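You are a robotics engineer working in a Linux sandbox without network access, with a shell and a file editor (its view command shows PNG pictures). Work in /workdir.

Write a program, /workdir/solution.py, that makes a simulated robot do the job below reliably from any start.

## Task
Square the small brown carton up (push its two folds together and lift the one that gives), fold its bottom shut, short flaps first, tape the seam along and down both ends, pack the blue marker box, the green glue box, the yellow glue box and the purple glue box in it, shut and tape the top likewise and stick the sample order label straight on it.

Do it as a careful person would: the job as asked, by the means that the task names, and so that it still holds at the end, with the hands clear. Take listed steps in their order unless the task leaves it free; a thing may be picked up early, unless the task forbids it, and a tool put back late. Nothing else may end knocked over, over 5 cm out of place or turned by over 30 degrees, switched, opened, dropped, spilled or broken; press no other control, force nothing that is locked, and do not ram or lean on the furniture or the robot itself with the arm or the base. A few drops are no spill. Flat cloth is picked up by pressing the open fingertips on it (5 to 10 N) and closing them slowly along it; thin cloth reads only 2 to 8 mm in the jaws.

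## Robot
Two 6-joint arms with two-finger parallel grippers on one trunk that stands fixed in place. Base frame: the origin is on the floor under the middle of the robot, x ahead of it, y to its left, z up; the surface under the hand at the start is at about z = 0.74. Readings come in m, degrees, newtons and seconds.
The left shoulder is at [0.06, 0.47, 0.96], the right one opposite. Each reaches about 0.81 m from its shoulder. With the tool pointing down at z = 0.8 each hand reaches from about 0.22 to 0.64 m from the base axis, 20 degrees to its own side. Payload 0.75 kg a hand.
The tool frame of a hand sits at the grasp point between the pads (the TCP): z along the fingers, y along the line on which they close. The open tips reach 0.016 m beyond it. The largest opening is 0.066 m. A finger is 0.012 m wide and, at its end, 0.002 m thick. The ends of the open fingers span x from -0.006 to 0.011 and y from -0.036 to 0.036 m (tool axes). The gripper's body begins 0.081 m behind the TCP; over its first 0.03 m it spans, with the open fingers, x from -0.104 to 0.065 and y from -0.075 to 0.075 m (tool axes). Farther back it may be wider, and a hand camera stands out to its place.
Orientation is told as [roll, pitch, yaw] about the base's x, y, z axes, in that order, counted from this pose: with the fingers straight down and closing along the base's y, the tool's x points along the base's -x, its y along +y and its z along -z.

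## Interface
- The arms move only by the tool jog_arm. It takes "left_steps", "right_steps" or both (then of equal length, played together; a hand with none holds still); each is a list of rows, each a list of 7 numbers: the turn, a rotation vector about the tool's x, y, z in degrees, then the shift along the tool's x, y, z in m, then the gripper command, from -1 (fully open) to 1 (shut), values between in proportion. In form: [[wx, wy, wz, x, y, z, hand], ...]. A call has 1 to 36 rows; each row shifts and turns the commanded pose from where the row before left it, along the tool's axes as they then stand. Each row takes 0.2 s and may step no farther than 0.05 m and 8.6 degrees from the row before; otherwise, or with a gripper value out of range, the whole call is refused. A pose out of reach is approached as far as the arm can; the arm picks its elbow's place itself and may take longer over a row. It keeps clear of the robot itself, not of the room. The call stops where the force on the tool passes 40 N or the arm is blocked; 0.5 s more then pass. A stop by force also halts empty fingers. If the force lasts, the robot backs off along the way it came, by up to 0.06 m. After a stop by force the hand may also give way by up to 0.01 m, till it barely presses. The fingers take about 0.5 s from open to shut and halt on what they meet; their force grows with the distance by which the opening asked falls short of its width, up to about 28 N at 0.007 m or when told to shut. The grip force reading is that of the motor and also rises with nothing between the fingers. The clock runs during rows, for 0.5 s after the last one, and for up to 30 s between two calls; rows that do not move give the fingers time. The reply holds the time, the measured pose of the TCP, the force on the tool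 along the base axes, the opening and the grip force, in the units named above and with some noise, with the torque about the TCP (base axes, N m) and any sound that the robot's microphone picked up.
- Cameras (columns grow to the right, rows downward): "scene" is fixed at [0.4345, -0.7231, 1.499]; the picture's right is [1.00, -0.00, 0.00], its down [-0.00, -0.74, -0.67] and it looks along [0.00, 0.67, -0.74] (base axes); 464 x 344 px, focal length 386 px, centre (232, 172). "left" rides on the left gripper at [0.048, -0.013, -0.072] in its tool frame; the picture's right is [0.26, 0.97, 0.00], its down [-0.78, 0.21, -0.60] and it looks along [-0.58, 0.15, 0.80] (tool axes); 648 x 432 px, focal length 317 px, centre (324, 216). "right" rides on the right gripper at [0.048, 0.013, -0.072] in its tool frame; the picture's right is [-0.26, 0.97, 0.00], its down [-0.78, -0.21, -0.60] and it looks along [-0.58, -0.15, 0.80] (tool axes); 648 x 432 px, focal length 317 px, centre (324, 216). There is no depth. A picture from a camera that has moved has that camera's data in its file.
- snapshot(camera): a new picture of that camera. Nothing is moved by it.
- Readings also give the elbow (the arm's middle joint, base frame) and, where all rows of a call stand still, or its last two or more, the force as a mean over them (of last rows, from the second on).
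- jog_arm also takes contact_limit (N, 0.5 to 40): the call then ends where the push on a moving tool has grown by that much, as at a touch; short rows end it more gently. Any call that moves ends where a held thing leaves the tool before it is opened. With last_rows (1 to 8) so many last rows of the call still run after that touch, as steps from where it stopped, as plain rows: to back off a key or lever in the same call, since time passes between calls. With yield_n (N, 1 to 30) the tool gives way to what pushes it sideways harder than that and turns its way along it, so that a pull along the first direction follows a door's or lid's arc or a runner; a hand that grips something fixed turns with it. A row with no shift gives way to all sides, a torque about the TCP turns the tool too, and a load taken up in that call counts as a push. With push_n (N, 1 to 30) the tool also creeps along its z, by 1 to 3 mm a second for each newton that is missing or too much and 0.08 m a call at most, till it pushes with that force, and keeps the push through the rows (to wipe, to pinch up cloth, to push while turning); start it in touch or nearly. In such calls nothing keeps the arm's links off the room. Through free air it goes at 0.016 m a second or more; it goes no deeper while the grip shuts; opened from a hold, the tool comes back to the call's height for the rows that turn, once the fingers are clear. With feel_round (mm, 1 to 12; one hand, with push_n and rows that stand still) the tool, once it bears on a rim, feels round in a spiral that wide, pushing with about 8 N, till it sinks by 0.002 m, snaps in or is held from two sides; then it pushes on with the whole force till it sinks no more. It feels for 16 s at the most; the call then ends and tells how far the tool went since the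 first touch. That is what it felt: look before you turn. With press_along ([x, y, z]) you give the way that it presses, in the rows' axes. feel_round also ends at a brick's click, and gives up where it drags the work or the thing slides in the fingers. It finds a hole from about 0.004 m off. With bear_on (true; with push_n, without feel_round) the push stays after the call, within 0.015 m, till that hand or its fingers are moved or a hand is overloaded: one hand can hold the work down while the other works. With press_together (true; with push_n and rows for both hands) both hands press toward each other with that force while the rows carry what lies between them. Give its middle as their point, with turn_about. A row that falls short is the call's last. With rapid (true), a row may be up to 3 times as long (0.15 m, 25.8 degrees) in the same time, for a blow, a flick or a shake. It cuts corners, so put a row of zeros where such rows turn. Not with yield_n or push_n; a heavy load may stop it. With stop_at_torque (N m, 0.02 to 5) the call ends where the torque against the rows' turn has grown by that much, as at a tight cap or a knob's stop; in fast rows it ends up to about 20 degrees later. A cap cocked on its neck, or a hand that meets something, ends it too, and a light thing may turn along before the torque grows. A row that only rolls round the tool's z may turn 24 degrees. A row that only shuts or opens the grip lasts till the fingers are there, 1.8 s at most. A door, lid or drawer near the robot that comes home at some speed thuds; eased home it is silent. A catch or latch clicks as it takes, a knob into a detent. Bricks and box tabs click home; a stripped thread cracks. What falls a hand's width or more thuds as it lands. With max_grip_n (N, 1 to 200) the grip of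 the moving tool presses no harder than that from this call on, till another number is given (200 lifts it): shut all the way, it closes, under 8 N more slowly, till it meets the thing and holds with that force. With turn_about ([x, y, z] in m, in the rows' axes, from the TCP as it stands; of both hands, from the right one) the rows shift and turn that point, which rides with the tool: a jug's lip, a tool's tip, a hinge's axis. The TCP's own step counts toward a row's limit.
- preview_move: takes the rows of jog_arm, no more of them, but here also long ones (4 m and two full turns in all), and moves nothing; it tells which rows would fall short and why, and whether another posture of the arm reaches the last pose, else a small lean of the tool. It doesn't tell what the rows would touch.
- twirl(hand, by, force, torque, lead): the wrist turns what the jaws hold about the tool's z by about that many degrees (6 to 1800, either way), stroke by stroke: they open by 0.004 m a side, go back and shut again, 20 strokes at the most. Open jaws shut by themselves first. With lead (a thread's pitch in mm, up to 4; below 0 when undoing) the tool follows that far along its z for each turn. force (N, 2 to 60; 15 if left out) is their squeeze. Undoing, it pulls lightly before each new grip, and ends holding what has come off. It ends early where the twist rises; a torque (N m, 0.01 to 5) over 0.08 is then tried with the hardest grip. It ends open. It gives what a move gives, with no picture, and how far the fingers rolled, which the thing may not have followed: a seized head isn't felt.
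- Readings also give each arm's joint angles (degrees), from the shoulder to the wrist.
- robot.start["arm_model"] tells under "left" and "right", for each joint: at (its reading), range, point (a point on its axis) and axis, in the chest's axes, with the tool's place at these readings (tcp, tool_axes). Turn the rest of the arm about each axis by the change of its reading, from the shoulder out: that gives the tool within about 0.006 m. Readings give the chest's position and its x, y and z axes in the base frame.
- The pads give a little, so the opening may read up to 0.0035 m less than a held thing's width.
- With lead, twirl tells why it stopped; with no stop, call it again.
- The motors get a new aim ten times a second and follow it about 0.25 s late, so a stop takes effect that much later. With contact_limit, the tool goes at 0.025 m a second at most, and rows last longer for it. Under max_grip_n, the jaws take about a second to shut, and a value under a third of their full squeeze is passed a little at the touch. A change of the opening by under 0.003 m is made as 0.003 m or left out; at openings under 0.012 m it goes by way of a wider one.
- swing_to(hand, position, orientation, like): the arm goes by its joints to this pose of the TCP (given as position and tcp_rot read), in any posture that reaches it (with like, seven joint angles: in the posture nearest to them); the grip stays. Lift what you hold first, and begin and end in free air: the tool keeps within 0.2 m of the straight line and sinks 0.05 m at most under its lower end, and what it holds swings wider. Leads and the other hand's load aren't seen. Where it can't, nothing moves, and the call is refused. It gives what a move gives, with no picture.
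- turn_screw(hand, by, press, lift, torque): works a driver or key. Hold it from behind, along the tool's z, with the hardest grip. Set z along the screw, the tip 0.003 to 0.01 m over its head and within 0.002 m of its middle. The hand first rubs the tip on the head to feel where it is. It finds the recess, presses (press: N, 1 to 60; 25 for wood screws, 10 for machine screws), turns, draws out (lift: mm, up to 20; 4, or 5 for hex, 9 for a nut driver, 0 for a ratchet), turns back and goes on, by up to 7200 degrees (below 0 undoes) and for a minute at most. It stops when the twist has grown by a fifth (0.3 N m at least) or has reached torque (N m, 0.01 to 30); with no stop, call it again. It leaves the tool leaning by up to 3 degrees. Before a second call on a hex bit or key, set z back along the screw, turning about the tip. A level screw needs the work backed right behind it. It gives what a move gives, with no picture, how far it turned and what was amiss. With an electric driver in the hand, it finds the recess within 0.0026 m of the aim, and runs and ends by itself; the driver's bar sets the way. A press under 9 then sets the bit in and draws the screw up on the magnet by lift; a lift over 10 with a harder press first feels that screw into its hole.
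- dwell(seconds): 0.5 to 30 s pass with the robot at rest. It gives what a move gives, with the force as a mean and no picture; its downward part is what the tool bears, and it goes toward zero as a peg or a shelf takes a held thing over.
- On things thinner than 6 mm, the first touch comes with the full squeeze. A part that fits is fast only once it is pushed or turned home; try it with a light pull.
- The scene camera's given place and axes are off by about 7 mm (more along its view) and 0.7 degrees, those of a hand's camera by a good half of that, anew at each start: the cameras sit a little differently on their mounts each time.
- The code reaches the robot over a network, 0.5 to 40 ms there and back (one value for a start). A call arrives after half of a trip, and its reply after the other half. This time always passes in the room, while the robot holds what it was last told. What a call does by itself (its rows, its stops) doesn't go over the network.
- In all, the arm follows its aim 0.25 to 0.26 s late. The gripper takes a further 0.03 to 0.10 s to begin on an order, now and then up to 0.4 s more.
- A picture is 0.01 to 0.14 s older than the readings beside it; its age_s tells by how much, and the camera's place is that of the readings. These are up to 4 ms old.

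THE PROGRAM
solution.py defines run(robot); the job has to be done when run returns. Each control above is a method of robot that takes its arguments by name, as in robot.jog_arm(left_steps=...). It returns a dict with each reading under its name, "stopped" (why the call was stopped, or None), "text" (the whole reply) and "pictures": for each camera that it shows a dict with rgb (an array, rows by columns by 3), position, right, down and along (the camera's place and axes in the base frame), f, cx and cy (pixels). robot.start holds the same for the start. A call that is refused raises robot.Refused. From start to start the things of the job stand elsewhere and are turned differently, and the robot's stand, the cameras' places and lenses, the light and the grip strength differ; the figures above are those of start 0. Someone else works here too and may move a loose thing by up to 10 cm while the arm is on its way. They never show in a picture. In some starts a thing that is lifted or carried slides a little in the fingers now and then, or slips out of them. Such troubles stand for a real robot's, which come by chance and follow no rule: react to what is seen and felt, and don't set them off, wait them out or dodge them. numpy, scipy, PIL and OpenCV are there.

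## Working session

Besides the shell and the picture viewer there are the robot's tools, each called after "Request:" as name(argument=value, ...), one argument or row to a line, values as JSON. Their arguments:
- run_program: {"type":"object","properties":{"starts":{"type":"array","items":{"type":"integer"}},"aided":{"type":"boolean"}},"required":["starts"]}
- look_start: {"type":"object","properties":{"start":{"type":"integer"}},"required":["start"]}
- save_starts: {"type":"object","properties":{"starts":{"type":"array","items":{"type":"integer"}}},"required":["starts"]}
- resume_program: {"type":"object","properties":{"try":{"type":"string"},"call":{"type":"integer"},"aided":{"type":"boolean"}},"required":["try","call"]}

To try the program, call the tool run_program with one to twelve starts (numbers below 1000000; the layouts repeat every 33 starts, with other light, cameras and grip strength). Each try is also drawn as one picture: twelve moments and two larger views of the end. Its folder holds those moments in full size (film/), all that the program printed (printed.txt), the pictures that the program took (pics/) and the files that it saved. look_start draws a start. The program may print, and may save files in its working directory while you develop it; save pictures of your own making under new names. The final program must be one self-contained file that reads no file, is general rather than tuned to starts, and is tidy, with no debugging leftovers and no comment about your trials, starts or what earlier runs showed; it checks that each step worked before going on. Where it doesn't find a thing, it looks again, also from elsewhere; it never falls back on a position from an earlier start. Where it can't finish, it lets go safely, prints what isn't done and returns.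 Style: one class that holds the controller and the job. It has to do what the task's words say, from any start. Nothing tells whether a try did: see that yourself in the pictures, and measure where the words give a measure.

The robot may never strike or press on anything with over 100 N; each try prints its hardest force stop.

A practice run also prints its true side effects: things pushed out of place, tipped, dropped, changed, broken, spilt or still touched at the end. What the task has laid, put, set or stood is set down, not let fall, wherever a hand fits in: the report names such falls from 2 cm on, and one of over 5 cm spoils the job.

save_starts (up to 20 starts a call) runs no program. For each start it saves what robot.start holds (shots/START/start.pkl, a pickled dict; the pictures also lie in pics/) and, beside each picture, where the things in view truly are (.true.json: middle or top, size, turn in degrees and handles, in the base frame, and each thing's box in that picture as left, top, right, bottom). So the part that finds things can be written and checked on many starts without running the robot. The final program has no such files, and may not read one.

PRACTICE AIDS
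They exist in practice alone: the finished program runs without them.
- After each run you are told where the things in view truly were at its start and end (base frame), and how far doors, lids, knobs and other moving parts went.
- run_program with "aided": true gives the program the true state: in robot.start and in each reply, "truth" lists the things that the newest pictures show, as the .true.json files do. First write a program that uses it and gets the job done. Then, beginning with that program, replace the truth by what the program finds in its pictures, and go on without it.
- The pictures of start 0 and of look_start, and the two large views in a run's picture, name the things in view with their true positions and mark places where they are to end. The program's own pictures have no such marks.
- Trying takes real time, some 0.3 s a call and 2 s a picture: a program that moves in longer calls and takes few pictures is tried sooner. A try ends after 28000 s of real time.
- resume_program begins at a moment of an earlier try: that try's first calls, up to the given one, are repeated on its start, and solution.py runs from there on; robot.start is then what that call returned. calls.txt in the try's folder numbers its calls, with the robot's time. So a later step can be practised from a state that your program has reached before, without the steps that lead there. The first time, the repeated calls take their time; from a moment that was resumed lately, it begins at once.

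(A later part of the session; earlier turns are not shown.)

```bash
cd /workdir && cat src/20* src/30* src/40*
```

```text
    # ---- Planning

    def body(self, hand, q):
        held = self.held[hand] or EMPTY
        return spheres(self.arm[hand], q, max(self.gap[hand], held.width), held.points)

    def solids(self, skip=()):
        return [solid for name, solids in self.world.items() if name not in skip for solid in solids]

    def clearance(self, hand, q, skip=()):
        """How far the arm stays from itself and from the things in the room."""
        centres, radii = self.body(hand, q)
        own = between((centres[..., :-11, :], radii[:-11]), (centres[..., -8:, :], radii[-8:]))
        return np.minimum((distance(centres, self.solids(skip)) - radii).min(-1), own)

    def spacing(self, q):
        """How far the two arms stay from the distance at which the robot would stop them."""
        return between(*(self.body(h, q[h]) for h in HANDS)) - .015

    def imagine(self, paths, gaps):
        """Go through a motion in thought, and object if it comes too near to a joint's end or to anything."""
        count = max(len(path) for path in paths.values())
        q = {h: np.array(paths.get(h, [self.goal[h]])) for h in HANDS}
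        q = {h: path[np.minimum(np.arange(count), len(path) - 1)] for h, path in q.items()}
        self.gap.update(gaps)
        for hand in paths:
            if leeway(q[hand]).min() < 2.5 or np.abs(q[hand][:, 4]).min() < 10:
                raise Trouble(f'the {hand} arm would come to its limits')
            if self.clearance(hand, q[hand], self.touching).min() < .001:
                raise Trouble(f'the {hand} arm would touch something')
            self.goal[hand] = q[hand][-1]
        if self.spacing(q).min() < 0:
            raise Trouble('the arms would meet')

    def feasible(self, action, *variant):
        """Whether an action gets through its rehearsal."""
        state = vars(self)
        self.__dict__ = {key: value.copy() if isinstance(value, dict) else value for key, value in state.items()}
        self.rehearsal = True
        try:
            action(*variant)
            return True
        except Trouble:
            return False
        finally:
            self.__dict__ = state

    def perform(self, action, variants=((),), hands=HANDS, touching=()):
        """Do the first feasible variant of an action, with the wrists either way round."""
        before = self.flip, self.touching
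        try:
            for variant, flips in product(variants, product((0, 1), repeat=len(hands))):
                self.flip, self.touching = {**before[0], **dict(zip(hands, flips))}, touching
                if self.feasible(action, *variant):
                    self.doubtful = self.doubtful | set(touching)
                    return action(*variant)
            raise Trouble('the arms cannot get at it')
        finally:
            self.flip, self.touching = before

    def reach(self, mark):
        """Bring the tools to these poses through free air."""
        ends = {h: postures(self.arm[h], T)[self.flip[h]] for h, T in mark.items()}
        if min(leeway(q) for q in ends.values()) < 0:
            raise Trouble('the place is out of reach')
        self.travel(ends)

    def park(self, *hands):
        self.travel({h: REST for h in hands})

    def route(self, hand, end):
        """Joint angles that lead to a posture past everything and the other arm, or None."""
        def room(q):
            return np.minimum(self.clearance(hand, q), self.spacing({**self.goal, hand: q}))

        def free(a, b):
            q = np.linspace(a, b, int(np.abs(b - a).max() / 2) + 2)
            return (room(q) > np.minimum(.025, (at_ends + norm(q[:, None] - ends) / 2000).min(1) - .003)).all()

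        arm, ends = self.arm[hand], np.array([self.goal[hand], end])
        at_ends = room(ends)
        if free(*ends):
            return [end]
        lifted = [nearest_posture(arm, shifted(T, far * way), q) for q, T in zip(ends, forward(arm, ends))
                  for far in (.04, .08, .14, .2) for way in (Z, -T[:3, 2], unit(Z - X + SIDE[hand] * Y))]
        share = np.clip(self.random.uniform(-.3, 1.3, (400, 1)), 0, 1)
        spread = self.random.normal(size=(400, 6)) * self.random.random((400, 1)) * [35, 25, 25, 40, 30, 40]
        nodes = np.clip(ends[0] + share * (ends[1] - ends[0]) + spread, JOINT_MIN + 4, JOINT_MAX - 4)
        nodes = np.vstack([nodes] + [q for q in lifted if q is not None])
        nodes = np.vstack([ends, nodes[(room(nodes) > .03) & (leeway(nodes) > 3)]])
        cost = norm((nodes[:, None] - nodes) * [1.5, 1.5, 1.2, .7, .7, .5]) ** 1.1 + 15
        for _ in range(600):
            after = csgraph.dijkstra(cost, indices=1, return_predecessors=True)[1]
            path = [0]
            while path[-1] >= 0:
                path.append(after[path[-1]])
            if path[-2] != 1:
                break
            legs = sorted(zip(path, path[1:-1]), key=min)
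            blocked = next(((a, b) for a, b in legs if not free(nodes[a], nodes[b])), None)
            if not blocked:
                return list(nodes[path[1:-1]])
            cost[blocked] = cost[blocked[::-1]] = 0
        return None

    def travel(self, ends):
        """Bring one arm or both to these postures through free air. An arm that is in the way goes to rest first."""
        if self.rehearsal:
            return self.imagine({h: [q] for h, q in ends.items()}, {})
        for _ in range(6):
            todo = [(h, q) for h, q in ends.items() if np.abs(self.goal[h] - q).max() > .01]
            if not todo:
                return None
            aside = [(OTHER[h], REST) for h, _ in todo if np.abs(self.goal[OTHER[h]] - REST).max() > .01]
            ways = ((h, self.route(h, q)) for h, q in todo + aside if self.spacing({**self.goal, h: q}) > -.005)
            hand, way = next((found for found in ways if found[1]), (None, None))
            if not way:
                break
            self.sweep({hand: way})
            if self.adrift[hand] or np.abs(self.joints(hand) - way[-1]).max() > 15:
                self.anchor(hand)
        raise Trouble('there is no free way for the arms')

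    # ---- Seeing

    def shape(self, name):
        return partial(carton_shape, self.stance) if name == 'carton' else partial(resting_shape, name)

    def spread(self, name):
        return np.array([.03, .03, 15] + LOOSENESS[self.stance] * (name == 'carton'))

    def note(self, name, figures):
        """Keep where a thing is, and the room that it takes up."""
        self.place[name] = figures = np.array(figures, float)
        if name == 'gun':
            self.world[name] = gun_solids(resting(name, figures))
        elif name == 'label':
            self.world['feeder'] = [cuboid(flat_pose(*figures), FEEDER, (.025, 0, FEEDER[2] / 2))]
        if name != 'gun':
            self.world[name], = self.shape(name)(figures).values()

    def picture(self, camera):
        shot = self.call('snapshot', camera=camera)['pictures'][camera]
        told = pose(shot['position'], np.column_stack([shot['right'], shot['down'], shot['along']]))
        view = SimpleNamespace(hand=camera, pose=told @ self.lens, rgb=np.ascontiguousarray(shot['rgb']), odds={},
                               white=self.white.get(camera), f=shot['f'], centre=np.array([shot['cx'], shot['cy']]) - .5)
        if camera in HANDS:
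            self.mount[camera], view.q = inverse(self.read(camera)) @ told, self.joints(camera)
            view.mount = inverse(forward(self.nominal[camera], view.q)) @ told
            view.pose = camera_pose(view, self.arm[camera])
        return view

    def vantage(self, hand, point, offset):
        """A free posture in which the camera sees a point, clear of the fingers, from about this offset."""
        for nearer in np.arange(0, 1, .1):
            eye = point + offset + nearer * (SHOULDER[hand] + (.2, -.1 * SIDE[hand], .25) - point - offset)
            camera = pose(eye, frame(point - eye, X) @ rz(np.arange(0, 360, 15)) @ rx(-15))
            q = postures(self.arm[hand], camera @ inverse(self.mount[hand])).reshape(-1, 6)
            q = q[(leeway(q) > 6) & (np.abs(q[:, 4]) > 15)]
            q = q[self.clearance(hand, q) > .04] if len(q) else q
            if len(q):
                return min(q, key=lambda p: np.abs(p - self.goal[hand]).sum() + np.abs(p - REST).sum())
        return REST

    def recognise(self, name, views, within):
        """Find a thing in pictures: where it was last or, failing that, within this distance of there."""
        figures = self.place.get(name, FLAT if name == 'carton' else np.array([.45, 0, 0]))
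        shape, spread = self.shape(name), self.spread(name)
        fits = [fit(views, shape, figures, spread)] if name in self.place else []
        if within and not (fits and fits[0].share > .85 and fits[0].count > 40):
            floor = level(TABLE + .01)
            allowed = (norm(GRID - figures[:2]) < within) & (distance(floor, [self.table]) == 0)
            allowed &= distance(floor, self.solids((name, 'table', 'stand') + ('feeder',) * (name == 'label'))) > .01
            yaws = np.arange(-90, 90, 10) + (figures[2] if name == 'carton' else 0)
            fits.append(fit(views, shape, search(views, shape, figures, yaws, allowed), spread))
        best = max(fits, key=lambda f: f.count * f.share ** 2)
        if best.share < .5 or best.count < 25:
            return False
        self.note(name, best.figures)
        return True

    def watch(self, name, hands=HANDS):
        """Look at a thing from the sides, and from elsewhere if it isn't found there."""
        if self.rehearsal:
            return
        views = []
        self.gap.update({h: OPEN for h in hands if not self.held[h]})
        for offset, within in ((-.08, .26, .33), .15), ((-.2, .15, .4), .3), ((.05, .3, .4), 2):
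            point = np.mean(self.world[name], axis=(0, 1))
            self.travel({h: self.vantage(h, point, np.array(offset) * (1, SIDE[h], 1)) for h in hands})
            views += [self.picture(h) for h in hands]
            if self.recognise(name, views, within):
                return
        raise Trouble(f'the {name} is not to be seen')

    def confirm(self, name, camera='scene'):
        """With the hands over a thing, see that it is still there."""
        if not self.rehearsal:
            found = fit([self.picture(camera)], self.shape(name), self.place[name], self.spread(name))
            change = found.figures - self.place[name]
            self.expect(found.wrong < found.count + 10 and norm(change[:2]) < .012 and abs(change[2]) < 6,
                        f'the {name} is not where it was')
            if camera in HANDS and found.share > .8:
                self.note(name, found.figures)

    def inspect(self, hand, camera):
        """See that a thing is still in the hand, and how it sits there now."""
        def shape(figures):
            return dict(list(posed_shape(held.name, T @ screw(figures) @ held.pose).items())[:1])

        held, T = self.held[hand], self.tool(hand)
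        if not self.rehearsal:
            self.expect(abs(self.opening(hand) - held.width) < .007, f'the {held.name} is no longer in the fingers')
            found = fit([self.picture(camera)], shape, np.zeros(6), np.array([.005, .001, .005, .5, 5, .5]), .015)
            if found.share > .6 and found.count > 30:
                held.pose, held.points = screw(found.figures) @ held.pose, carry(screw(found.figures), held.points)

    def align_scene(self):
        view = self.picture('scene')
        view.white = self.white['scene'] = white_balance([view])
        self.lens = self.lens @ correction(view, [self.shape(name)(self.place[name]) for name in self.place if name != 'label'])

    def survey(self):
        """Tour the table with both cameras, work out the arms' errors from what they see, and find the things."""
        tour = SURVEY + self.random.normal(0, 2, SURVEY.shape) * bool(self.white)
        self.travel({h: tour[0] for h in HANDS})
        views = []
        for q in tour:
            self.sweep({h: [q] for h in HANDS})
            views += [self.picture(h) for h in HANDS]
        self.white = {h: white_balance([view for view in views if view.hand == h]) for h in HANDS}
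        pairs, rays = shared_points(views)
        arms = calibration(views, pairs, rays)
        self.expect(arms, 'the pictures do not fit together')
        self.arm, self.place = arms, {}
        self.world = {name: self.world[name] for name in ('table', 'stand')}
        for view in views:
            view.white, view.pose = self.white[view.hand], camera_pose(view, arms[view.hand])
        self.world['leaflet'] = leaflet_solids(triangulated(views, pairs, rays))
        self.table = table_top(views)
        for name in 'carton', 'gun', 'label', *BOXES:
            self.expect(self.recognise(name, views, 2), f'the {name} is not to be seen')
        motion = levelling(views, [(self.shape(name), self.place[name]) for name in ('gun', *BOXES)])
        for hand in HANDS:
            arms[hand].base = motion @ arms[hand].base
        for view in views:
            view.pose = motion @ view.pose
        for name in self.place:
            self.recognise(name, views, 0)
        self.home = dict(self.place)
        self.align_scene()
        self.world['beside'] = [block([0, self.table[:, 1].max() + .03, 0], [2, 2, .8])]

    # ---- The boxes

    def pick(self, name, hand, turn, tilt, back=0.):
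        """Take a box across its width, with the tool tilted along it."""
        def at(z):
            way = rz(self.place[name][2] + turn) @ X
            return {hand: pose(np.r_[self.place[name][:2], TABLE + size[2] - .004 + z] - back * way, pointing(way, tilt))}

        size, self.gap[hand] = BOXES[name], OPEN
        self.park(OTHER[hand])
        self.reach(at(.1))
        self.confirm(name, hand)
        self.move(at(.045))
        self.settle(hand)
        self.move(at(0), speed=.08)
        self.grip({hand: 0}, force=10)
        self.expect(abs(self.opening(hand) - size[1]) < .006, f'the {name} box is not in the fingers')
        box = inverse(at(0)[hand]) @ flat_pose(*self.place[name][:2], self.place[name][2] + turn)
        self.held[hand] = SimpleNamespace(name=name, pose=box, points=beads(cuboid(box, size, (size[2] / 2 + .004) * Z)),
                                          width=size[1], mass=.08, tip=TIP * Z)
        del self.world[name]
        self.move(at(.07))
        self.inspect(hand, hand)

    def put(self, hand, figures):
        """Set the box in a hand down on the table."""
        box = self.held[hand]
        low = flat_pose(*figures, TABLE + .001) @ inverse(box.pose)
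        self.reach({hand: shifted(low, .07 * Z)})
        self.move({hand: low}, speed=.08)
        self.grip({hand: OPEN})
        self.held[hand] = None
        self.shift({hand: .08 * Z})
        self.note(box.name, figures)

    def fetch(self, name):
        """Take a box in the way that suits its place in the carton."""
        self.perform(partial(self.pick, name, LEFT), product((0, 180), PACKING[name][3:]), [LEFT], [name])

    def put_aside(self, name):
        """Move a box out of the zones, to a place from which it can be packed."""
        def free(figures):
            points = beads(resting_shape(name, figures)[name][0], .02)
            return (distance(points, self.zones).min() > .01 and distance(points, self.solids([name, 'table'])).min() > .028
                    and distance(points, [self.table]).max() == 0)

        def land(hand, *figures):
            self.put(hand, figures)
            if self.rehearsal:
                self.perform(partial(self.fetch, name), hands=())

        def carry_off(hand, *grasp):
            self.pick(name, hand, *grasp)
            self.perform(partial(land, hand), spots, [hand])

        spots = sorted(product(np.arange(.24, .62, .02), np.arange(.2, .6, .02), (-90, -45, 0, 45, 90, 180)),
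                       key=lambda f: np.hypot(f[0] - .3, f[1] - .55) + (f[2] % 90) / 1000)
        spots = list(filter(free, spots))
        grasps = sorted(product([LEFT], (0, 180, -15, 15, 165, 195, -25, 25, 155, 205), (10, 25, 35, 45, 52), (0, .025)),
                        key=lambda g: 2 * abs(wrap(g[1], 180)) + g[2] + 500 * g[3])
        self.perform(carry_off, grasps, [LEFT], [name])

    def make_room(self):
        """Clear the boxes out of the carton's way, and bring it to where it can be squared up."""
        def workable(figures):
            self.world = {name: solids for name, solids in self.world.items() if name not in BOXES}
            if np.any(figures != self.place['carton'][:3]):
                self.drag(figures)
            self.square()
            self.upend()

        here = self.place['carton'][:3]
        places = sorted(product(np.arange(.4, .5, .02), np.arange(-.13, .1, .02), range(-110, -69, 10)),
                        key=lambda f: norm((f - np.array([.44, -.06, -90])) * [1, 1, .003]))
        goal = next((np.array(f) for f in [here] + places if self.feasible(workable, np.array(f))), None)
        self.expect(goal is not None, 'there is no room to square the carton up')
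        zones = [cuboid(flat_pose(*f), (.42, .285, .1)) for f in np.linspace(here, goal, 5)]
        zones += [cuboid(flat_pose(*goal), (.2, .13, .1), -.26 * X), cuboid(flat_pose(*goal), (.32, .5, .1), (-.085, -.1, 0)),
                  cuboid(flat_pose(*WORK), (.14, .3, .1), .14 * Y), *disc(flat_pose(*WORK), .175, .1, (0, 0, 0))]
        self.zones = zones
        for name in sorted(BOXES, key=lambda name: -self.place[name][1]):
            if distance(beads(self.world[name][0], .02), zones).min() < .002:
                self.put_aside(name)
        for _ in range(4):
            here = self.place['carton'][:3]
            if norm((here - goal) * [1, 1, .003]) < .02 and self.feasible(workable, here):
                return
            self.drag(goal + np.clip(goal - here, [-.008, -.008, -1], [.008, .008, 1]))
        raise Trouble('the carton does not slide into place')

    def pack(self, name):
        """Set a box into its place in the carton."""
        def lower(lean, turn):
            def at(z, aside=0., more=0):
                box = floor @ pose((0, aside, z), ry(-lean - more) @ rx(roll)) @ pose(-height * Z, rz(yaw + turn))
                return {LEFT: box @ inverse(self.held[LEFT].pose)}

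            height = BOXES[name][2] - .004
            floor = flat_pose(*self.place['carton'][:3], TABLE + .005 + height) @ pose(middle)
            off, up = -.03 if roll else .025, TABLE - floor[2, 3]
            way = [at(up + .26, off, 12), at(up + .19, off, 6), at(up + .13, off / 2), at(.03)]
            self.reach(way[0])
            self.confirm('carton')
            self.move(*way[1:], speed=.1)
            self.settle(LEFT)
            self.move(at(0), speed=.03)
            self.grip({LEFT: self.held[LEFT].width + .006})
            self.held[LEFT] = None
            self.move(*way[::-1])

        middle, yaw, roll = PACKING[name][:3]
        if name in self.world:
            if not self.feasible(self.fetch, name):
                self.put_aside(name)
            self.fetch(name)
        if self.held[LEFT]:
            self.perform(lower, product((0, 3, 6, 9), (0, 180) if roll else (0,)), [LEFT], ['carton'])
        self.look_inside(name)

    def look_inside(self, name):
        """See that a box lies in the carton, and whether that has moved."""
        self.gap[LEFT] = OPEN
        self.travel({LEFT: self.vantage(LEFT, self.rim()[:3, 3], np.array([-.02, .03, .33]))})
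        view = self.picture(LEFT)
        self.recognise('carton', [view], .1)
        inside = distance(level(TABLE), [cuboid(self.rim(), (LENGTH, WIDTH, 1))]) == 0
        if np.sum(overhead([view], name, TABLE + .05)[inside] > .2) * CELL ** 2 < .001:
            self.note(name, self.place['carton'][:3])
            self.expect(False, f'the {name} box is not in the carton')
        del self.place[name]
```

```bash
cd /workdir && cat src/50* src/60*
```

```text
    # ---- The carton

    def rim(self):
        """The middle of the upper end of the standing carton."""
        return carton_pose(self.stance, self.place['carton']) @ pose(HEIGHT / 2 * Z)

    def foresee(self, stance, figures, long=0., short=0.):
        """Note how the carton should stand after a motion."""
        self.stance = stance
        self.note('carton', [*figures[:3], 2 if stance == 'flat' else 90, long, short, long, short])
        if self.rehearsal:
            points = np.vstack([beads(part) for part in self.world['carton']])
            if distance(points, self.solids(('carton', 'table', 'stand'))).min() < .004:
                raise Trouble('the carton would touch something')

    def drag(self, goal):
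        """Slide the flat carton under the fingertips of both hands."""
        def slide(across, tilt):
            def at(figures, z):
                points = {h: carry(flat_pose(*figures), (-.15 * SIDE[h], across, .011 + z)) for h in HANDS}
                return {h: tips(p, pointing(unit((p - SHOULDER[h]) * [1, 1, 0]), tilt)) for h, p in points.items()}

            self.gap = {h: .004 for h in HANDS}
            self.reach(at(self.place['carton'][:3], .06))
            self.confirm('carton')
            way = np.linspace(self.place['carton'][:3], goal, 4)
            self.move(at(way[0], .001), speed=.06)
            self.press({h: -7 * Z for h in HANDS})
            self.move(*(at(figures, .001) for figures in way[1:]), speed=.04, turn=10)
            self.move(at(goal, .06), pushes={h: 0 * Z for h in HANDS})
            for figures in way[1:]:
                self.foresee('flat', figures)

        self.perform(slide, product((-.04, 0, .04), (0, 9)), touching=['carton'])
        self.watch('carton')

    def square(self):
        """Push the folds together, lift the right one, and bend the walls beyond square so that they stay there."""
        def left(out, z=0.):
            return {LEFT: T @ tips(np.array([-.2425 - out, 0, floor[LEFT] + z + .0015]), pointing(X, 45) @ rz(turn))}

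        def right(radius, angle, tilt=32, z=0., pivot=0.):
            return {RIGHT: T @ corner((pivot, 0, floor[RIGHT] + BOARD + z) + radius * ry(-angle) @ X, pointing(-X, tilt))}

        def top(angle, z=0.):
            return {LEFT: T @ tips((-.18, 0, BOARD + z) + WIDTH * ry(-angle) @ X, pointing(X, 15) @ rz(turn))}

        def span():
            return norm(carry(self.tool(LEFT), TIP * Z) - carry(self.tool(RIGHT), (-.006, 0, TIP)))

        def action(way):
            nonlocal turn
            turn, self.gap = way, {LEFT: 0, RIGHT: OPEN}
            self.reach({**left(.014, .07), **right(.187, shear, z=.07)})
            self.confirm('carton')
            self.move({**left(.014, .008), **right(.187, 2, z=.008)}, speed=.08)
            self.move({**left(.014, -.005), **right(.187, 2, z=-.006)}, speed=.02)
            for hand, low in {**left(.014), **right(.187, 2, z=-.001)}.items():
                floor[hand] = 0 if self.rehearsal else self.tool(hand)[2, 3] - low[2, 3]
            self.move({**left(.014, .008), **right(.187, shear, z=.008)}, speed=.04)
            self.move(*({**left(out), **right(.171 + out, shear, tilt, z)} for out in (.012, .004)), speed=.03)
            self.settle(*HANDS, tolerance=.0007)
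            self.move({**left(-.002), **right(.171, shear, tilt, z)}, right(.157, shear, tilt, z), speed=.03)
            if shear < 12:
                shut = span()
                for angle, radius in (4.5, .394), (8, .39), (11, .385), (12, .376):
                    self.move(right(radius, angle, 34, pivot=-.241), speed=.04)
                    if span() < shut - .005:
                        break
                else:
                    self.move(right(.4, 7, pivot=-.241), right(.165, 6), right(.19, 4), left(.015, .01), speed=.04)
                    self.expect(False, 'the carton does not open')
            self.move(*(right(.16, angle, 30) for angle in range(35, 96, 10) if angle > shear), speed=.05)
            self.move(right(.157, 97, 28), speed=.03)
            self.move({**left(.03, .01), **right(.157, 99, 28)}, {**left(.1, .08), **right(.159, 105, 25)}, left(.14, .2), speed=.1)
            self.move({**right(.161, 111, 25), **top(100, .06)}, {**right(.163, 118, 25), **top(118, .06)}, speed=.1)
            self.move(top(118), top(129, -.002), speed=.05)
            self.shift({RIGHT: .06 * T[:3, 0] + .08 * Z})
            self.call('dwell', seconds=4)
            self.move(top(120), top(110), top(100), top(90), top(90, .05), speed=.08)
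            self.foresee('lying', [*carry(T, -LENGTH / 2 * X)[:2], heading(T)])

        shear, turn, floor = self.place['carton'][3], 0, {h: 0. for h in HANDS}
        T = flat_pose(*self.place['carton'][:3]) @ pose((LENGTH - WIDTH * cos(shear)) / 2 * X)
        z, tilt = ((-.0003, 32), (-.0018, 26), (.0012, 32))[self.tries % 3]
        self.perform(action, [(90,), (-90,)], touching=['carton', 'table'])
        self.watch('carton')
        self.expect(abs(self.place['carton'][3] - 90) < 12, 'the carton is not square')

    def upend(self):
        """Take the carton by its short bottom flaps and stand it on its top flaps."""
        def action(lean, *end):
            def at(angle, lift=0., back=0.):
                start, share = self.place['carton'], angle / 90
                p = (1 - share) * carry(carton_pose('lying', start), .117 * Z)[:2] + share * np.array(end)
                T = flat_pose(*p, (1 - share) * start[2] - 90 * share, TABLE + .254 * sin(angle) + .0883 * cos(angle) + lift)
                R = pointing(Y, 90 - lean)
                return {h: T @ pose(R=rx(-angle)) @ pose(-.1215 * SIDE[h] * X - back * R[:, 2], R) for h in HANDS}

            self.gap = {h: .04 for h in HANDS}
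            self.reach(at(0, back=.07))
            self.confirm('carton')
            self.move(at(0, back=.04))
            self.settle(*HANDS)
            self.move(at(0), speed=.06)
            self.grip({h: 0 for h in HANDS})
            self.move(*(at(angle, .02) for angle in range(0, 91, 15)), speed=.1)
            self.move(at(90), speed=.04)
            self.grip({h: .03 for h in HANDS})
            self.shift({h: .04 * Z - .03 * X for h in HANDS})
            self.foresee('upended', [*end, -90])

        self.perform(action, product((27, 22, 32), (.385, .37), (0,)), touching=['carton'])
        self.watch('carton')

    def crease(self, goal=None):
        """Fold both short flaps in and pinch them against their walls. They may serve to turn the carton to a goal."""
        def action(*leans):
            def at(x, z, gap=OPEN):
                mark = {}
                for hand, lean in zip(HANDS, leans):
                    point = np.array([SIDE[hand] * (x - .1215 - gap / 2), lean / 400 - .02, z - BOARD])
                    mark[hand] = self.rim() @ tips(point, pointing(Y, lean * np.interp(x, [-.05, .04], [2, 1])))
                return mark

            self.gap = {h: OPEN for h in HANDS}
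            self.reach(at(-.05, .06))
            self.confirm('carton')
            self.move(*(at(.055 * sin(a) - .004 * cos(a), .055 * cos(a) + .004 * sin(a)) for a in (-15, 0, 20, 40, 60, 80, 95)),
                      at(.05, -.022), speed=.06)
            self.insist(at(.005, -.022, .008), gaps={h: 0 for h in HANDS}, speed=.02, max_grip_n=200)
            self.call('dwell', seconds=3)
            start, marks = self.place['carton'], []
            for figures in np.linspace(start[:3], start[:3] if goal is None else goal, 5):
                self.foresee(self.stance, figures, start[4], 100)
                marks.append(at(.005, -.012, .008))
            if goal is not None:
                self.move(*marks, at(.005, -.02, .008), speed=.08)
            self.insist(at(.052, -.022), gaps={h: OPEN for h in HANDS}, speed=.03)
            self.move(at(.052, .02), at(-.03, .03))

        self.perform(action, product((0, 10), (18, 22)), touching=['carton'])
        self.watch('carton')

    def insist(self, mark, **options):
        """A move in which the fingers may lose their touch with the work."""
        for _ in range(4):
            try:
                return self.move(mark, **options)
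            except Trouble as trouble:
                if 'left the tool' not in str(trouble):
                    raise
        raise Trouble('the fingers keep losing their hold')

    def fold(self):
        """Fold both long flaps in at once, and hold them down till their creases have taken it."""
        def action(most):
            def at(a, z=0.):
                p = rx(a) @ (0, .002, .062) + (0, .0865, z + .002)
                tilt = np.interp(a, [0, 70], [20, most])
                return {h: self.rim() @ corner(p * (1, SIDE[h], 1), pointing(-SIDE[h] * Y, tilt)) for h in HANDS}

            first, self.gap = min(self.place['carton'][[4, 6]].min(), 0) - 18, {h: OPEN for h in HANDS}
            self.reach(at(first, .05))
            self.confirm('carton')
            self.move(at(first))
            self.move(*(at(a) for a in np.linspace(first, 92, 9)[1:]), speed=.05)
            self.call('dwell', seconds=4)
            self.move(at(75), at(50), at(30), at(30, .04), speed=.08)
            self.foresee(self.stance, self.place['carton'], 52, 100)

        self.perform(action, [(48,), (44,), (40,)], touching=['carton'])
        self.watch('carton')
        self.expect(self.place['carton'][[4, 6]].min() > 35, 'the long flaps do not stay in')

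    def turn_over(self):
        """Clamp the carton by its long walls. The right hand rolls it over, with the left fingertips for a pivot."""
        def action(*goal):
            def at(angle, lift=0., out=0.):
                z = max(.106 * cos(angle), -.0845 * cos(angle)) + .1233 * abs(sin(angle)) + lift
                T = flat_pose(*(start + angle / 180 * (goal - start)), TABLE + z)
                down, dip = ry(angle) @ -Z, np.interp(angle, [0, 60, 120, 180], [7, 0, 0, -9])
                return {LEFT: T @ tips((.0883 + out) * Y, pointing(-Y, 81)),
                        RIGHT: T @ tips(-(.0883 + out) * Y, frame(Y * cos(dip) + down * sin(dip), -down) @ rz(12))}

            start, across, self.gap = self.place['carton'][:3], self.rim()[:3, 1], {LEFT: 0, RIGHT: OPEN}
            self.reach(at(0, .04, .035))
            self.confirm('carton')
            self.move(at(0, 0, .02), at(0, 0, .006))
            self.settle(*HANDS)
            self.move(at(0), speed=.03)
            self.press({h: -14 * SIDE[h] * across for h in HANDS})
            self.move(at(0, .02), speed=.04)
            self.move(*(at(angle, .02) for angle in range(15, 181, 15)), speed=.08, turn=25)
            self.move(at(180, -.001), speed=.03)
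            self.press({h: 0 * Z for h in HANDS})
            self.move(at(180, 0, .025), at(180, .04, .035), speed=.05)
            self.foresee('upright', goal)

        self.perform(action, [WORK], touching=['carton'])
        self.watch('carton')

    def flare(self):
        """Bend the top flaps outward, so that there is room for the hand between them."""
        def action(side, half, flap, turns):
            def at(a, up=0., back=0.):
                return {h: self.rim() @ tips(SIDE[h] * side * (half + flap * sin(a) + .031 - back) + (flap * cos(a) - .018 + up) * Z, R)
                        for h, R in zip(HANDS, turns)}

            self.gap = {h: OPEN for h in HANDS}
            self.reach(at(0, .04, .015))
            self.confirm('carton')
            self.move(at(0, 0, .015))
            self.move(at(0), at(12), at(25), at(38), speed=.05)
            self.call('dwell', seconds=3)
            self.move(at(15), at(15, .04))

        self.perform(partial(action, Y, .0865, LONG_FLAP), [([pointing(-X, -t)] * 2,) for t in (10, 18)], touching=['carton'])
        self.foresee('upright', self.place['carton'], -19)
        self.perform(partial(action, -X, .1215, SHORT_FLAP), [([pointing(-Y, 0), pointing(Y, t)],) for t in (25, 32, 39)],
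                     touching=['carton'])
        self.foresee('upright', self.place['carton'], -19, -19)
        self.watch('carton')

    # ---- The tape

    def take_gun(self):
        """Take the gun by its handle, at a slant at which the butt comes to rest on the hand."""
        def action(slant):
            def at(z):
                return {RIGHT: shifted(resting('gun', self.place['gun']) @ gun_grasp(slant), z * Z)}

            self.gap[RIGHT] = .05
            self.reach(at(.07))
            self.confirm('gun', RIGHT)
            self.move(at(.04))
            self.settle(RIGHT)
            self.move(at(0), speed=.06)
            self.settle(RIGHT)
            self.grip({RIGHT: 0})
            self.expect(abs(self.opening(RIGHT) - .023) < .006, 'the gun is not in the fingers')
            self.hold_gun(inverse(gun_grasp(54)), bulk=False)
            del self.world['gun']
            self.move(at(.09), speed=.05)
            self.hold_gun(self.held[RIGHT].pose)

        if not self.held[RIGHT]:
            self.perform(action, [(50,), (42,), (34,)], [RIGHT], ['gun', 'table'])

    def hold_gun(self, T, bulk=True):
        """Note how the gun sits in the hand. On its way up from its place or down to it, its bulk is known to fit."""
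        points = np.vstack([beads(solid) for solid in gun_solids(T)]) if bulk else carry(T, [(.02, 0, 0)])
        self.held[RIGHT] = SimpleNamespace(name='gun', pose=T, points=points, width=.024, mass=.4, tip=carry(T, ROLLER))

    def return_gun(self):
        """Lay the gun down where it was at the start."""
        def action(slant, farther):
            low = shifted(resting('gun', self.home['gun']) @ gun_grasp(slant), farther * X)
            self.reach({RIGHT: shifted(low, .1 * Z)})
            self.hold_gun(self.held[RIGHT].pose, bulk=False)
            self.move({RIGHT: shifted(low, .035 * Z)})
            self.move({RIGHT: low}, speed=.03)
            self.held[RIGHT] = None
            self.note('gun', self.home['gun'] + farther * X)
            self.grip({RIGHT: .05})
            self.shift({RIGHT: .07 * Z})
            self.confirm('gun', RIGHT)

        if self.held[RIGHT] or norm((self.place['gun'] - self.home['gun']) * [1, 1, .002]) > .04:
            self.take_gun()
            self.park(LEFT)
            self.perform(action, product((50, 42), (0, .015, .028)), [RIGHT], ['gun', 'table'])

    def stroke(self):
        """Roll the tape up the far end, along the seam and down the near end, while the left hand holds the flaps."""
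        def gun(x, z, rise, y=0.):
            R = np.column_stack([ry(rise) @ X, ry(rise) @ Z, -Y])
            return {RIGHT: top @ pose((x, y, z) - R @ ROLLER, R) @ inverse(self.held[RIGHT].pose)}

        def over(z, x=-.06, y=0.):
            return {LEFT: top @ tips(np.array([x, y, z]), pointing(X, 30))}

        def beside(z, y=.06):
            return {LEFT: top @ corner(np.array([.04, y, z]), pointing(-Y, 40))}

        top, self.gap[LEFT] = self.rim() @ pose(.002 * Z), OPEN
        along = top[:3, 0]
        self.reach({**over(.15), **gun(.165, -.025, 78)})
        self.inspect(RIGHT, LEFT)
        self.confirm('carton')
        self.move(over(.06))
        self.move(over(.004), speed=.05)
        self.press({LEFT: -18 * Z})
        self.foresee(self.stance, self.place['carton'], 90, 100)
        self.move(gun(.15, -.055, 80), speed=.08)
        self.settle(RIGHT)
        self.heard = ''
        self.move(gun(.135, -.055, 80), speed=.03)
        self.press({RIGHT: 4 * Z - 9 * along})
        self.move(gun(.135, -.02, 78), gun(.135, 0, 76), speed=.03)
        self.move(gun(.135, .012, 74), gun(.131, .022, 72), speed=.03, pushes={RIGHT: 4 * Z})
        self.settle(RIGHT, tolerance=.003)
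        self.move(gun(.11, .022, 72), speed=.03, pushes={RIGHT: -2 * along})
        self.move(gun(.108, .012, 72), speed=.02, pushes={RIGHT: -9 * Z - 2 * along})
        self.move(gun(.055, .012, 72), speed=.04)
        self.press({RIGHT: -11 * Z})
        self.move(over(.02, -.075), pushes={LEFT: 0 * Z})
        self.move(over(.04, -.09, .1), beside(.04, .1), beside(.02))
        self.move(beside(.002), speed=.04, pushes={LEFT: -15 * Z})
        self.move(gun(-.06, .012, 60), gun(-.12, .012, 50), speed=.05, pushes={RIGHT: -9 * Z - along})
        self.move(gun(-.143, .01, 45), speed=.03, pushes={RIGHT: -2 * along})
        self.settle(RIGHT, tolerance=.003)
        self.move(gun(-.143, -.014, 42), speed=.03, pushes={RIGHT: -3 * Z})
        self.move(gun(-.135, -.016, 40), speed=.02, pushes={RIGHT: 9 * along - 3 * Z})
        self.move(gun(-.135, -.055, 38), speed=.03)
        self.move(gun(-.16, -.05, 45), speed=.04, pushes={RIGHT: 0 * Z})
        self.move(gun(-.175, 0, 55), gun(-.19, .04, 55, -.06), speed=.04)
        self.move(beside(.06), pushes={LEFT: 0 * Z})

    def tape(self):
        self.park(LEFT)
        self.take_gun()
        self.perform(self.stroke, touching=['carton'])
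        self.park(RIGHT)
        self.watch('carton', [LEFT])
        self.expect(self.place['carton'][[4, 6]].min() > 75, 'the tape does not hold the flaps')
```

```bash
cd /workdir && cat src/70* src/80* src/99* dev.py mk.py dry.py o.sh
```

```text
    # ---- The label

    def take_label(self, turn):
        """Pinch the end of the label that stands out from the feeder, and draw it off."""
        def at(x, z):
            T = flat_pose(*self.place['label'], FEEDER_TOP - .001)
            return {RIGHT: T @ tips(np.array([x, 0, z]), frame(ry(15) @ X, -turn * Y))}

        self.gap[RIGHT] = .024
        self.reach(at(-.085, .04))
        self.move(at(-.07, 0))
        self.settle(RIGHT)
        self.move(at(-.042, 0), speed=.04)
        self.settle(RIGHT)
        self.grip({RIGHT: 0})
        sheet = inverse(self.tool(RIGHT)) @ flat_pose(*self.place['label'], FEEDER_TOP)
        self.held[RIGHT] = SimpleNamespace(name='label', pose=sheet, points=beads(cuboid(sheet, (*LABEL[:2], .05), -.01 * Z)),
                                           width=0, mass=0, tip=TIP * Z, turn=turn)
        del self.world['label']
        self.move(at(-.05, .01), at(-.07, .06), at(-.09, .1), speed=.06)

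    def stick_label(self):
        """Lay the label on the right flap, far edge first, and rub it down with the left hand."""
        def lay(a, dip, z=0.):
            return {RIGHT: top @ tips((.057, 0, z) - .098 * ry(a) @ X, frame(ry(dip) @ X, -turn * Y))}

        def rub(x, z, y=0.):
            return {LEFT: top @ corner(np.array([x, y, z]), pointing(-Y, 50))}

        top, turn, self.gap[LEFT] = self.rim() @ pose((0, -.04, .002)), self.held[RIGHT].turn, .03
        self.reach(lay(38, 25, .04))
        self.settle(RIGHT)
        self.move(lay(38, 25), lay(28, 28), lay(18, 35), lay(9, 40), speed=.03)
        self.held[RIGHT] = None
        self.reach(rub(.03, .05, .08))
        self.move(rub(.03, .03), rub(.03, .001), speed=.05)
        self.press({LEFT: -8 * Z})
        self.grip({RIGHT: .008})
        self.shift({RIGHT: -.025 * top[:3, 0] + .004 * Z}, speed=.03)
        self.shift({RIGHT: top[:3, :3] @ (-.02, -.1, .06)}, speed=.06)
        self.move(rub(-.035, .001), speed=.04)
        self.move(rub(-.035, .06, .05), pushes={LEFT: 0 * Z})

    def label(self):
        def action(turn):
            self.take_label(turn)
            self.perform(self.stick_label, touching=['carton'])

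        self.park(LEFT)
        self.watch('label', [RIGHT])
        self.perform(action, [(1,), (-1,)], [RIGHT], ['label', 'feeder'])

    # ---- The job

    def steps(self):
        return {'look over the table': self.survey,
                'make room': self.make_room,
                'square the carton up': self.square,
                'stand it on its top': self.upend,
                'fold the short bottom flaps': partial(self.crease, WORK),
                'fold the long bottom flaps': self.fold,
                'tape the bottom': self.tape,
                'put the gun down': self.return_gun,
                'turn the carton over': self.turn_over,
                'spread the top flaps': self.flare,
                **{f'pack the {name} box': partial(self.pack, name) for name in BOXES},
                'fold the short top flaps': self.crease,
                'fold the long top flaps': self.fold,
                'tape the top': self.tape,
                'put the gun back': self.return_gun,
                'stick the label on': self.label,
                'take the hands away': partial(self.park, *HANDS)}

    def withdraw(self):
        """Take the hands off the work. What has slipped out of them lies somewhere below."""
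        for hand, held in self.held.items():
            self.push[hand] = np.zeros(3)
            if held and abs(self.opening(hand) - held.width) > .007:
                T, self.held[hand] = self.tool(hand) @ held.pose, None
                self.note(held.name, [*T[:2, 3], heading(T)])
                self.doubtful.add(held.name)
        for hand in HANDS:
            with suppress(Trouble):
                self.grip({hand: 0 if self.held[hand] else max(self.gap[hand], min(OPEN, self.opening(hand) + .02))}, None)
        for hand, (back, up) in product(HANDS, ((.02, .015), (0, .04), (0, .04))):
            if self.clearance(hand, self.goal[hand]) < .06:
                with suppress(Trouble):
                    self.shift({hand: up * Z - back * self.target(hand)[:3, 2]}, speed=.06)

    def attempt(self, title, step):
        """Do a step. After trouble, take the hands away, look again at the things concerned and start it over."""
        self.doubtful = set()
        for self.tries in range(TRIES):
            try:
                for name in sorted(self.doubtful & set(self.place) & set(self.world)):
                    self.watch(name)
                step()
                return True
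            except (Trouble, self.robot.Refused) as trouble:
                print(f'Trying to {title}: {trouble}')
                self.withdraw()
        return False

    def give_up(self):
        """Put down what the hands hold, and take them away."""
        for step in self.return_gun, partial(self.park, *HANDS):
            self.attempt('clear up', step)

    def work(self):
        steps = self.steps()
        for k, (title, step) in enumerate(steps.items()):
            if not self.attempt(title, step):
                self.give_up()
                print('Not done:', '; '.join(list(steps)[k:]))
                return
        print('The carton is packed, taped and labelled.')


def run(robot):
    Packer(robot).work()


import pickle,base64,traceback,time
np.set_printoptions(precision=3,suppress=True,linewidth=200)
_out=open('out.txt','w')
def print(*a): _out.write(' '.join(str(x) for x in a)[:400 if 'Trying' not in a[0] else 130]+'\n');_out.flush()
def I(v): return '('+','.join(str(int(round(x))) for x in v)+')'
LOG=SimpleNamespace(n=0,T={},states={},views=[],step=0,calls=[],film=[],fits=[])
def true_place(T,n,stance):
    try:
        if n=='carton':
            P={k[19:]:t for k,t in T.items() if k.startswith('small brown carton')};t=P['']
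            if stance=='flat': return np.r_[(np.array(t['centre'])+rz(t['yaw'])@X*.085)[:2],t['yaw']]
            W={k:np.array(P[k+' wall']['centre']) for k in('left','right','back') if k+' wall' in P};o=np.array(t['centre'])
            if 'back' in W: return np.r_[((o+W['back'])/2)[:2],t['yaw']]
            return None
        t=[T[k] for k in T if {'label':'order label','gun':'tape gun','blue':'blue marker'}.get(n,n) in k][0]
        return np.r_[t['centre'][:2],t['yaw']+(90 if n=='label' else 0)]
    except (KeyError,IndexError): return None
class Dev(Packer):
    def call(s,name,**a):
        if s.rehearsal: return None
        r=Packer.call(s,name,**a);LOG.n+=1
        if name=='snapshot': LOG.now={t['name']:t for t in r.get('truth',[])};LOG.T.update(LOG.now)
        LOG.calls.append((LOG.n,name,{k:v for k,v in s.reply.items() if k not in('pictures','text','truth')},dict(s.goal)))
        if r.get('stopped'): print('STOP',LOG.n,r['stopped'][:110])
        h=[l[:60] for l in r['text'].split('\n') if l.startswith('heard')]
        if h: print('   ',LOG.n,*h)
        return r
    def picture(s,hand):
        v=Packer.picture(s,hand)
        if LOG.step or KEEP: LOG.views.append(dict(vars(v),odds={},rgb=cv2.imencode('.png',v.rgb)[1],n=LOG.n,step=LOG.step,truth=LOG.now,tool={h:s.tool(h) for h in HANDS},place=dict(s.place),stance=s.stance,held=dict(s.held)))
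        return v
    def recognise(s,name,views,within):
        b=s.place.get(name);LOG.fits=[];ok=Packer.recognise(s,name,views,within);f=s.place.get(name);t=true_place(LOG.T,name,s.stance)
        if LOG.step or not ok: print('  see',LOG.n,name,'' if ok else 'NOT',*([] if f is None else [I(np.r_[f[:2]*1e3,f[2:]]),'' if b is None else 'moved'+I(np.r_[(f-b)[:2]*1e3,f[2]-b[2]]),'' if t is None else 'err'+I(np.r_[(f[:2]-t[:2])*1e3,wrap(f[2]-t[2],180)])]),*['%.2f %d'%(x.share,x.count) for x in LOG.fits])
        return ok
    def inspect(s,*h):
        LOG.fits=[];Packer.inspect(s,*h)
        for f in LOG.fits: print('  inspect',LOG.n,I(f.figures*[1e3,1e3,1e3,1,1,1]),'%.2f %d'%(f.share,f.count),'doubt',I(f.doubt*[1e4,1e4,1e4,10,10,10]))
    def confirm(s,*a):
        try:
            LOG.fits=[];b=s.place[a[0]]
            try: Packer.confirm(s,*a)
            finally:
                for f in LOG.fits: print('  conf',LOG.n,a[0],I((f.figures-b)[:3]*[1e3,1e3,1]),f.count,f.wrong)
        except Trouble as e:
            if not LENIENT: raise
            print('  (would stop)',e)
    def look_inside(s,n):
        try: Packer.look_inside(s,n)
        finally:
            f=true_place(LOG.T,'carton','upright');o='  inside'
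            for b in BOXES:
                t=[t for k,t in LOG.now.items() if k.startswith(b) and 'box' in k]
                if t and f is not None and b not in s.world: f[2]=wrap(f[2],180);o+=' '+b[0]+I(np.r_[carry(inverse(flat_pose(*f)),t[0]['centre'])*1e3,wrap(t[0]['yaw']-f[2],180),t[0]['tilt']])
            print(o)
    def cstr(s):
        o=''
        for t in sorted(LOG.now.values(),key=lambda t:t['name']):
            n=t['name']
            if n=='small brown carton': o=f"B{I(np.array(t['centre'])*1e3)} y{t['yaw']:.0f} t{t['tilt']} "+o
            elif 'now' in t and (abs(t['now'])>2.5) and 'back wall' not in n and 'right wall' not in n: o+=''.join(w[0] for w in n.split()[3:] if w!='flap').upper()+f"{t['now']:.0f} "
        return o
    def tell(s,tag='',hands=HANDS,snap=True):
        if s.rehearsal: return
        if snap: LOG.film.append((LOG.n+1,LOG.step,cv2.imencode('.jpg',s.call('snapshot',camera='scene')['pictures']['scene']['rgb'])[1]))
        o=f'[{LOG.n}] {tag} '
        for h in hands: o+=f"{h[0].upper()}{I(s.tool(h)[:3,3]*1e3)} e{I((s.tool(h)-s.target(h))[:3,3]*1e3)} F{I(s.reply[h+'_ft_force'])} g{s.opening(h)*1e3:.0f}| "
        if snap and getattr(s.held[RIGHT],'name','')=='gun' and RIGHT in hands and 'blue tape gun' in LOG.now:
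            t=LOG.now['blue tape gun'];T=s.tool(RIGHT);y=T[:3,1]*np.sign(s.held[RIGHT].pose[1,1]);d=np.array(t['centre'])-t['handles'][0];x=unit(d-y*(d@y))
            G=pose(t['centre'],np.c_[x,y,np.cross(x,y)])@pose(R=rz(np.degrees(np.arcsin(d@y/norm(d))-np.arcsin(.017/norm(d)))));W=inverse(s.rim()@pose(.002*Z))
            o+='roller'+I(carry(W@G,ROLLER)*1e3)+' model'+I(carry(W@T@s.held[RIGHT].pose,ROLLER)*1e3)+' '
        print(o+(s.cstr() if snap else ''))
    def move(s,*marks,**o):
        try: Packer.move(s,*marks,**o)
        finally:
            if LOG.step in VERBOSE and not s.rehearsal: s.tell('',[h for h in HANDS if any(h in m for m in marks)])
    def feasible(s,action,*v):
        return Packer.feasible(s,action,*v)
    def perform(s,action,variants=((),),hands=HANDS,touching=()):
        def told(*v):
            if not s.rehearsal: print('  do',getattr(action,'__name__',None) or action.func.__name__,str([x if isinstance(x,(str,int)) else round(float(x),3) for x in v if np.isscalar(x)]),[s.flip[h] for h in hands])
            return action(*v)
        return Packer.perform(s,told,variants,hands,touching)
    def attempt(s,title,step):
        if title not in s.steps(): return Packer.attempt(s,title,step)
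        k=list(s.steps()).index(title)
        if k<FIRST: return True

        LOG.step=k;LOG.states[k]=(LOG.n,pickle.dumps({k:v for k,v in vars(s).items() if k not in('robot','reply')}),pickle.dumps(LOG.T))
        if k>LAST: raise KeyboardInterrupt
        print(f'== {k} {title} n{LOG.n} t{s.reply["time"]:.0f}')
        try: return Packer.attempt(s,title,step)
        finally:
            if FILM: s.tell('end',[])
_fit=fit
def fit(*a,**k):
    f=_fit(*a,**k);LOG.fits.append(f);return f
def run(robot):
    c=Dev(robot)
    if STATE:
        n,st,T=pickle.loads(base64.b64decode(STATE));LOG.n=n;vars(c).update(pickle.loads(st));LOG.T=pickle.loads(T);c.home=c.home or dict(c.place)
    if STATE and 'scene' not in c.white: c.align_scene();print('scene',I(c.lens[:3,3]*1e3),I(rotvec(c.lens[:3,:3])*10),LOG.fits[-1].share,LOG.fits[-1].count)
    try: job(c)
    except KeyboardInterrupt: pass
    except Exception: _out.write(traceback.format_exc()[-700:])
    finally:
        print('time',c.reply['time'],'calls',LOG.n);pickle.dump(vars(LOG),open('log.pkl','wb'))
def job(c): c.work()
"""mk.py final | lib | dev [from=RUN:STEP] [last=K] [v=K,K] [ex=FILE] [film=0] [keep=1]"""
import sys,pickle,base64,glob
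src=''.join(open(f).read() for f in sorted(glob.glob('/workdir/src/[0-8]*.py')))
if sys.argv[1]=='final':
    open('/workdir/solution.py','w').write(src+open('/workdir/src/99_run.py').read());sys.exit()
open('/workdir/lib.py','w').write(src)
if sys.argv[1]=='lib': sys.exit()
o=dict(a.split('=') for a in sys.argv[2:]);st=None;first=0
if 'from' in o:
    r,k=o['from'].split(':');first=int(k);d=glob.glob(f'/workdir/runs/{r}*' if '_' not in r else f'/workdir/runs/{r}')[0]
    e=pickle.load(open(d+'/log.pkl','rb'))['states'][first];st=base64.b64encode(pickle.dumps(e));print('resume',d,'call',e[0])
open('/workdir/solution.py','w').write(src+open('/workdir/dev.py').read()+f"STATE={st!r}\nFIRST,LAST,VERBOSE,FILM,KEEP={first},{o.get('last',99)},[{o.get('v','')}],{o.get('film',1)},{o.get('keep',0)}\nTRIES={o.get('tries',3)};LENIENT={o.get('lenient',0)}\n"+(open(o['ex']).read() if 'ex' in o else ''))
"""kinematic dry run of the whole job on layouts; everything goes as foreseen"""
import lib,sys,json,glob,pickle,time,traceback,os
from lib import *
np.set_printoptions(precision=3,suppress=True,linewidth=220)
def layout(s):
    T={}
    for f in glob.glob(f'shots/{s}/pics/*.true.json'):
        for t in json.load(open(f))['things']: T[t['name']]=t
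    for f in glob.glob(f'runs/065_start{s}/views.pkl'): T.update(pickle.load(open(f,'rb'))[1])
    if os.path.exists('layouts.pkl'): T.update(pickle.load(open('layouts.pkl','rb')).get(s,{}).get('T',{}))
    return T
from t_v import truth
class D(Packer):
    def __init__(c,s):
        Packer.__init__(c,SimpleNamespace(start={h+k:v for h in HANDS for k,v in(('_tcp_rot',[0,0,0]),('_position',[0,0,0]),('_joint angles',[0]*7),('_finger_gap',0))}))
        c.goal={h:REST for h in HANDS};T=layout(s);c.why={};c.adrift={h:False for h in HANDS};c.moved=[]
        c.mount={h:pose([.048,-.013*SIDE[h],-.072],frame([-.58,.15*SIDE[h],.8],[.26*SIDE[h],.97,0])) for h in HANDS}
        for n in('carton','gun','label',*BOXES):
            try: f=truth(T,n)
            except (IndexError,KeyError):
                if n!='gun': raise Trouble('no '+n)
                f=np.array([.45,-.58,0])
            if n in('label','gun'): f[2]=wrap(f[2],180)
            c.note(n,np.r_[f,FLAT[3:]] if n=='carton' else f)
        P=np.vstack([np.vstack(c.world[n]) for n in c.world if n in c.place and n!='gun'])
        dy=np.clip(c.place['carton'][1]+.085,-.1,.12)
        c.home=dict(c.place);c.table=block([P[:,0].min()-.03,-.7,0],[.8,max(P[:,1].max()+.01,.47),1]);c.world['leaflet']=[cuboid(flat_pose(max(.62,c.place['carton'][0]+.25),0,0)@pose(R=ry(35)),(.03,.5,.34),(.01,0,.17))]
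        L=pickle.load(open('layouts.pkl','rb')).get(s) if os.path.exists('layouts.pkl') else None
        if os.path.exists(f'/tmp/sv{s}.pkl'): L=pickle.load(open(f'/tmp/sv{s}.pkl','rb'))
        if L: c.table=L['table'];c.world['leaflet']=L['world']['leaflet']
    def survey(c): pass
    def call(c,*a,**k): pass
    def expect(c,good,t):
        if 'no room' in t and not good: raise Trouble(t)
    def tool(c,h): return c.target(h)
    def confirm(c,*a): pass
    def inspect(c,*a): pass
    def look_inside(c,n): c.gap[LEFT]=OPEN;c.travel({LEFT:c.vantage(LEFT,c.rim()[:3,3],np.array([-.02,.03,.33]))})
    def picture(c,h): pass
    def recognise(c,*a): return True
    def put_aside(c,n):
        Packer.put_aside(c,n);c.moved.append(n[0]+'(%.2f,%.2f,%.0f)'%tuple(c.place[n]))
    def play(c,paths,hold=1,gaps=None,pushes=None,**o):
        if c.rehearsal: return c.imagine(paths,gaps or {})
        c.gap.update(gaps or {})
        for h in paths: c.goal[h]=paths[h][-1]
    def joints(c,h): return getattr(c,'goal',{h:REST})[h]
    def imagine(c,paths,gaps):
        try: Packer.imagine(c,paths,gaps)
        except Trouble as e:
            x=''
            for h in paths:
                q=np.array(paths[h])
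                if h in str(e) and 'limits' in str(e): x=str(np.round(q[np.minimum(leeway(q)-2.5,np.abs(q[:,4])-10).argmin()]))
                if h in str(e) and 'touch' in str(e):
                    ce,r=c.body(h,q);x=str({n:(round(d.min(),3),int(d.min(0).argmin())-len(r)) for n in c.world if n not in c.touching for d in [distance(ce,c.world[n])-r] if d.min()<.001})
            raise Trouble(str(e)+' '+x)
    def feasible(c,action,*v):
        def a(*v):
            try: action(*v)
            except Trouble as e:
                tb=[f for f in traceback.extract_tb(e.__traceback__) if f.filename.endswith('lib.py') and f.name not in('move','reach','travel','play','imagine','shift','perform','park','grip','press','insist')]
                if 'cannot get at' not in str(e): WHY.append((tb[-1].lineno if tb else 0,str(e),v,dict(c.flip)))
                raise
        return Packer.feasible(c,a,*v)
WHY=[]
SRC=open('lib.py').read().split('\n')
def go(s,verbose=6,start=None,stop=None):
    t0=time.time()
    try: c=D(s)
    except Trouble as e: return f'{s} {e}'
    o=f'{s:2d} '
    for title,step in c.steps().items():
        WHY.clear();f0=c.place['carton'][:3]
        try: step()
        except Trouble as e:
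            o+=f'{c.moved} FAIL {title}: {e}';seen=set()
            for l,w,v,fl in sorted(WHY,key=lambda w:-w[0]):
                if (l,w[:22]) not in seen and len(seen)<verbose: seen.add((l,w[:22]));o+=f'\n      {SRC[l-1].strip()[:70]} | {w} {list(fl.values())}'
            return o
        if title=='make room': o+=f"{f0}->{c.place['carton'][:3]} "
    return o+' '.join(c.moved)+' ok %.0fs'%(time.time()-t0)
if __name__=='__main__':
    from multiprocessing import Pool
    S=[int(a) for a in sys.argv[1:]] or range(33)
    with Pool(2) as p:
        for o in p.imap(partial(go,verbose=6 if len(S)<4 else 2),S): print(o,flush=True)
cd /workdir; tail -n +${1:-1} $(ls -d runs/[0-9]*|tail -1)/out.txt | grep -v '^ *[~^]*$' | cut -c1-${2:-190}
```

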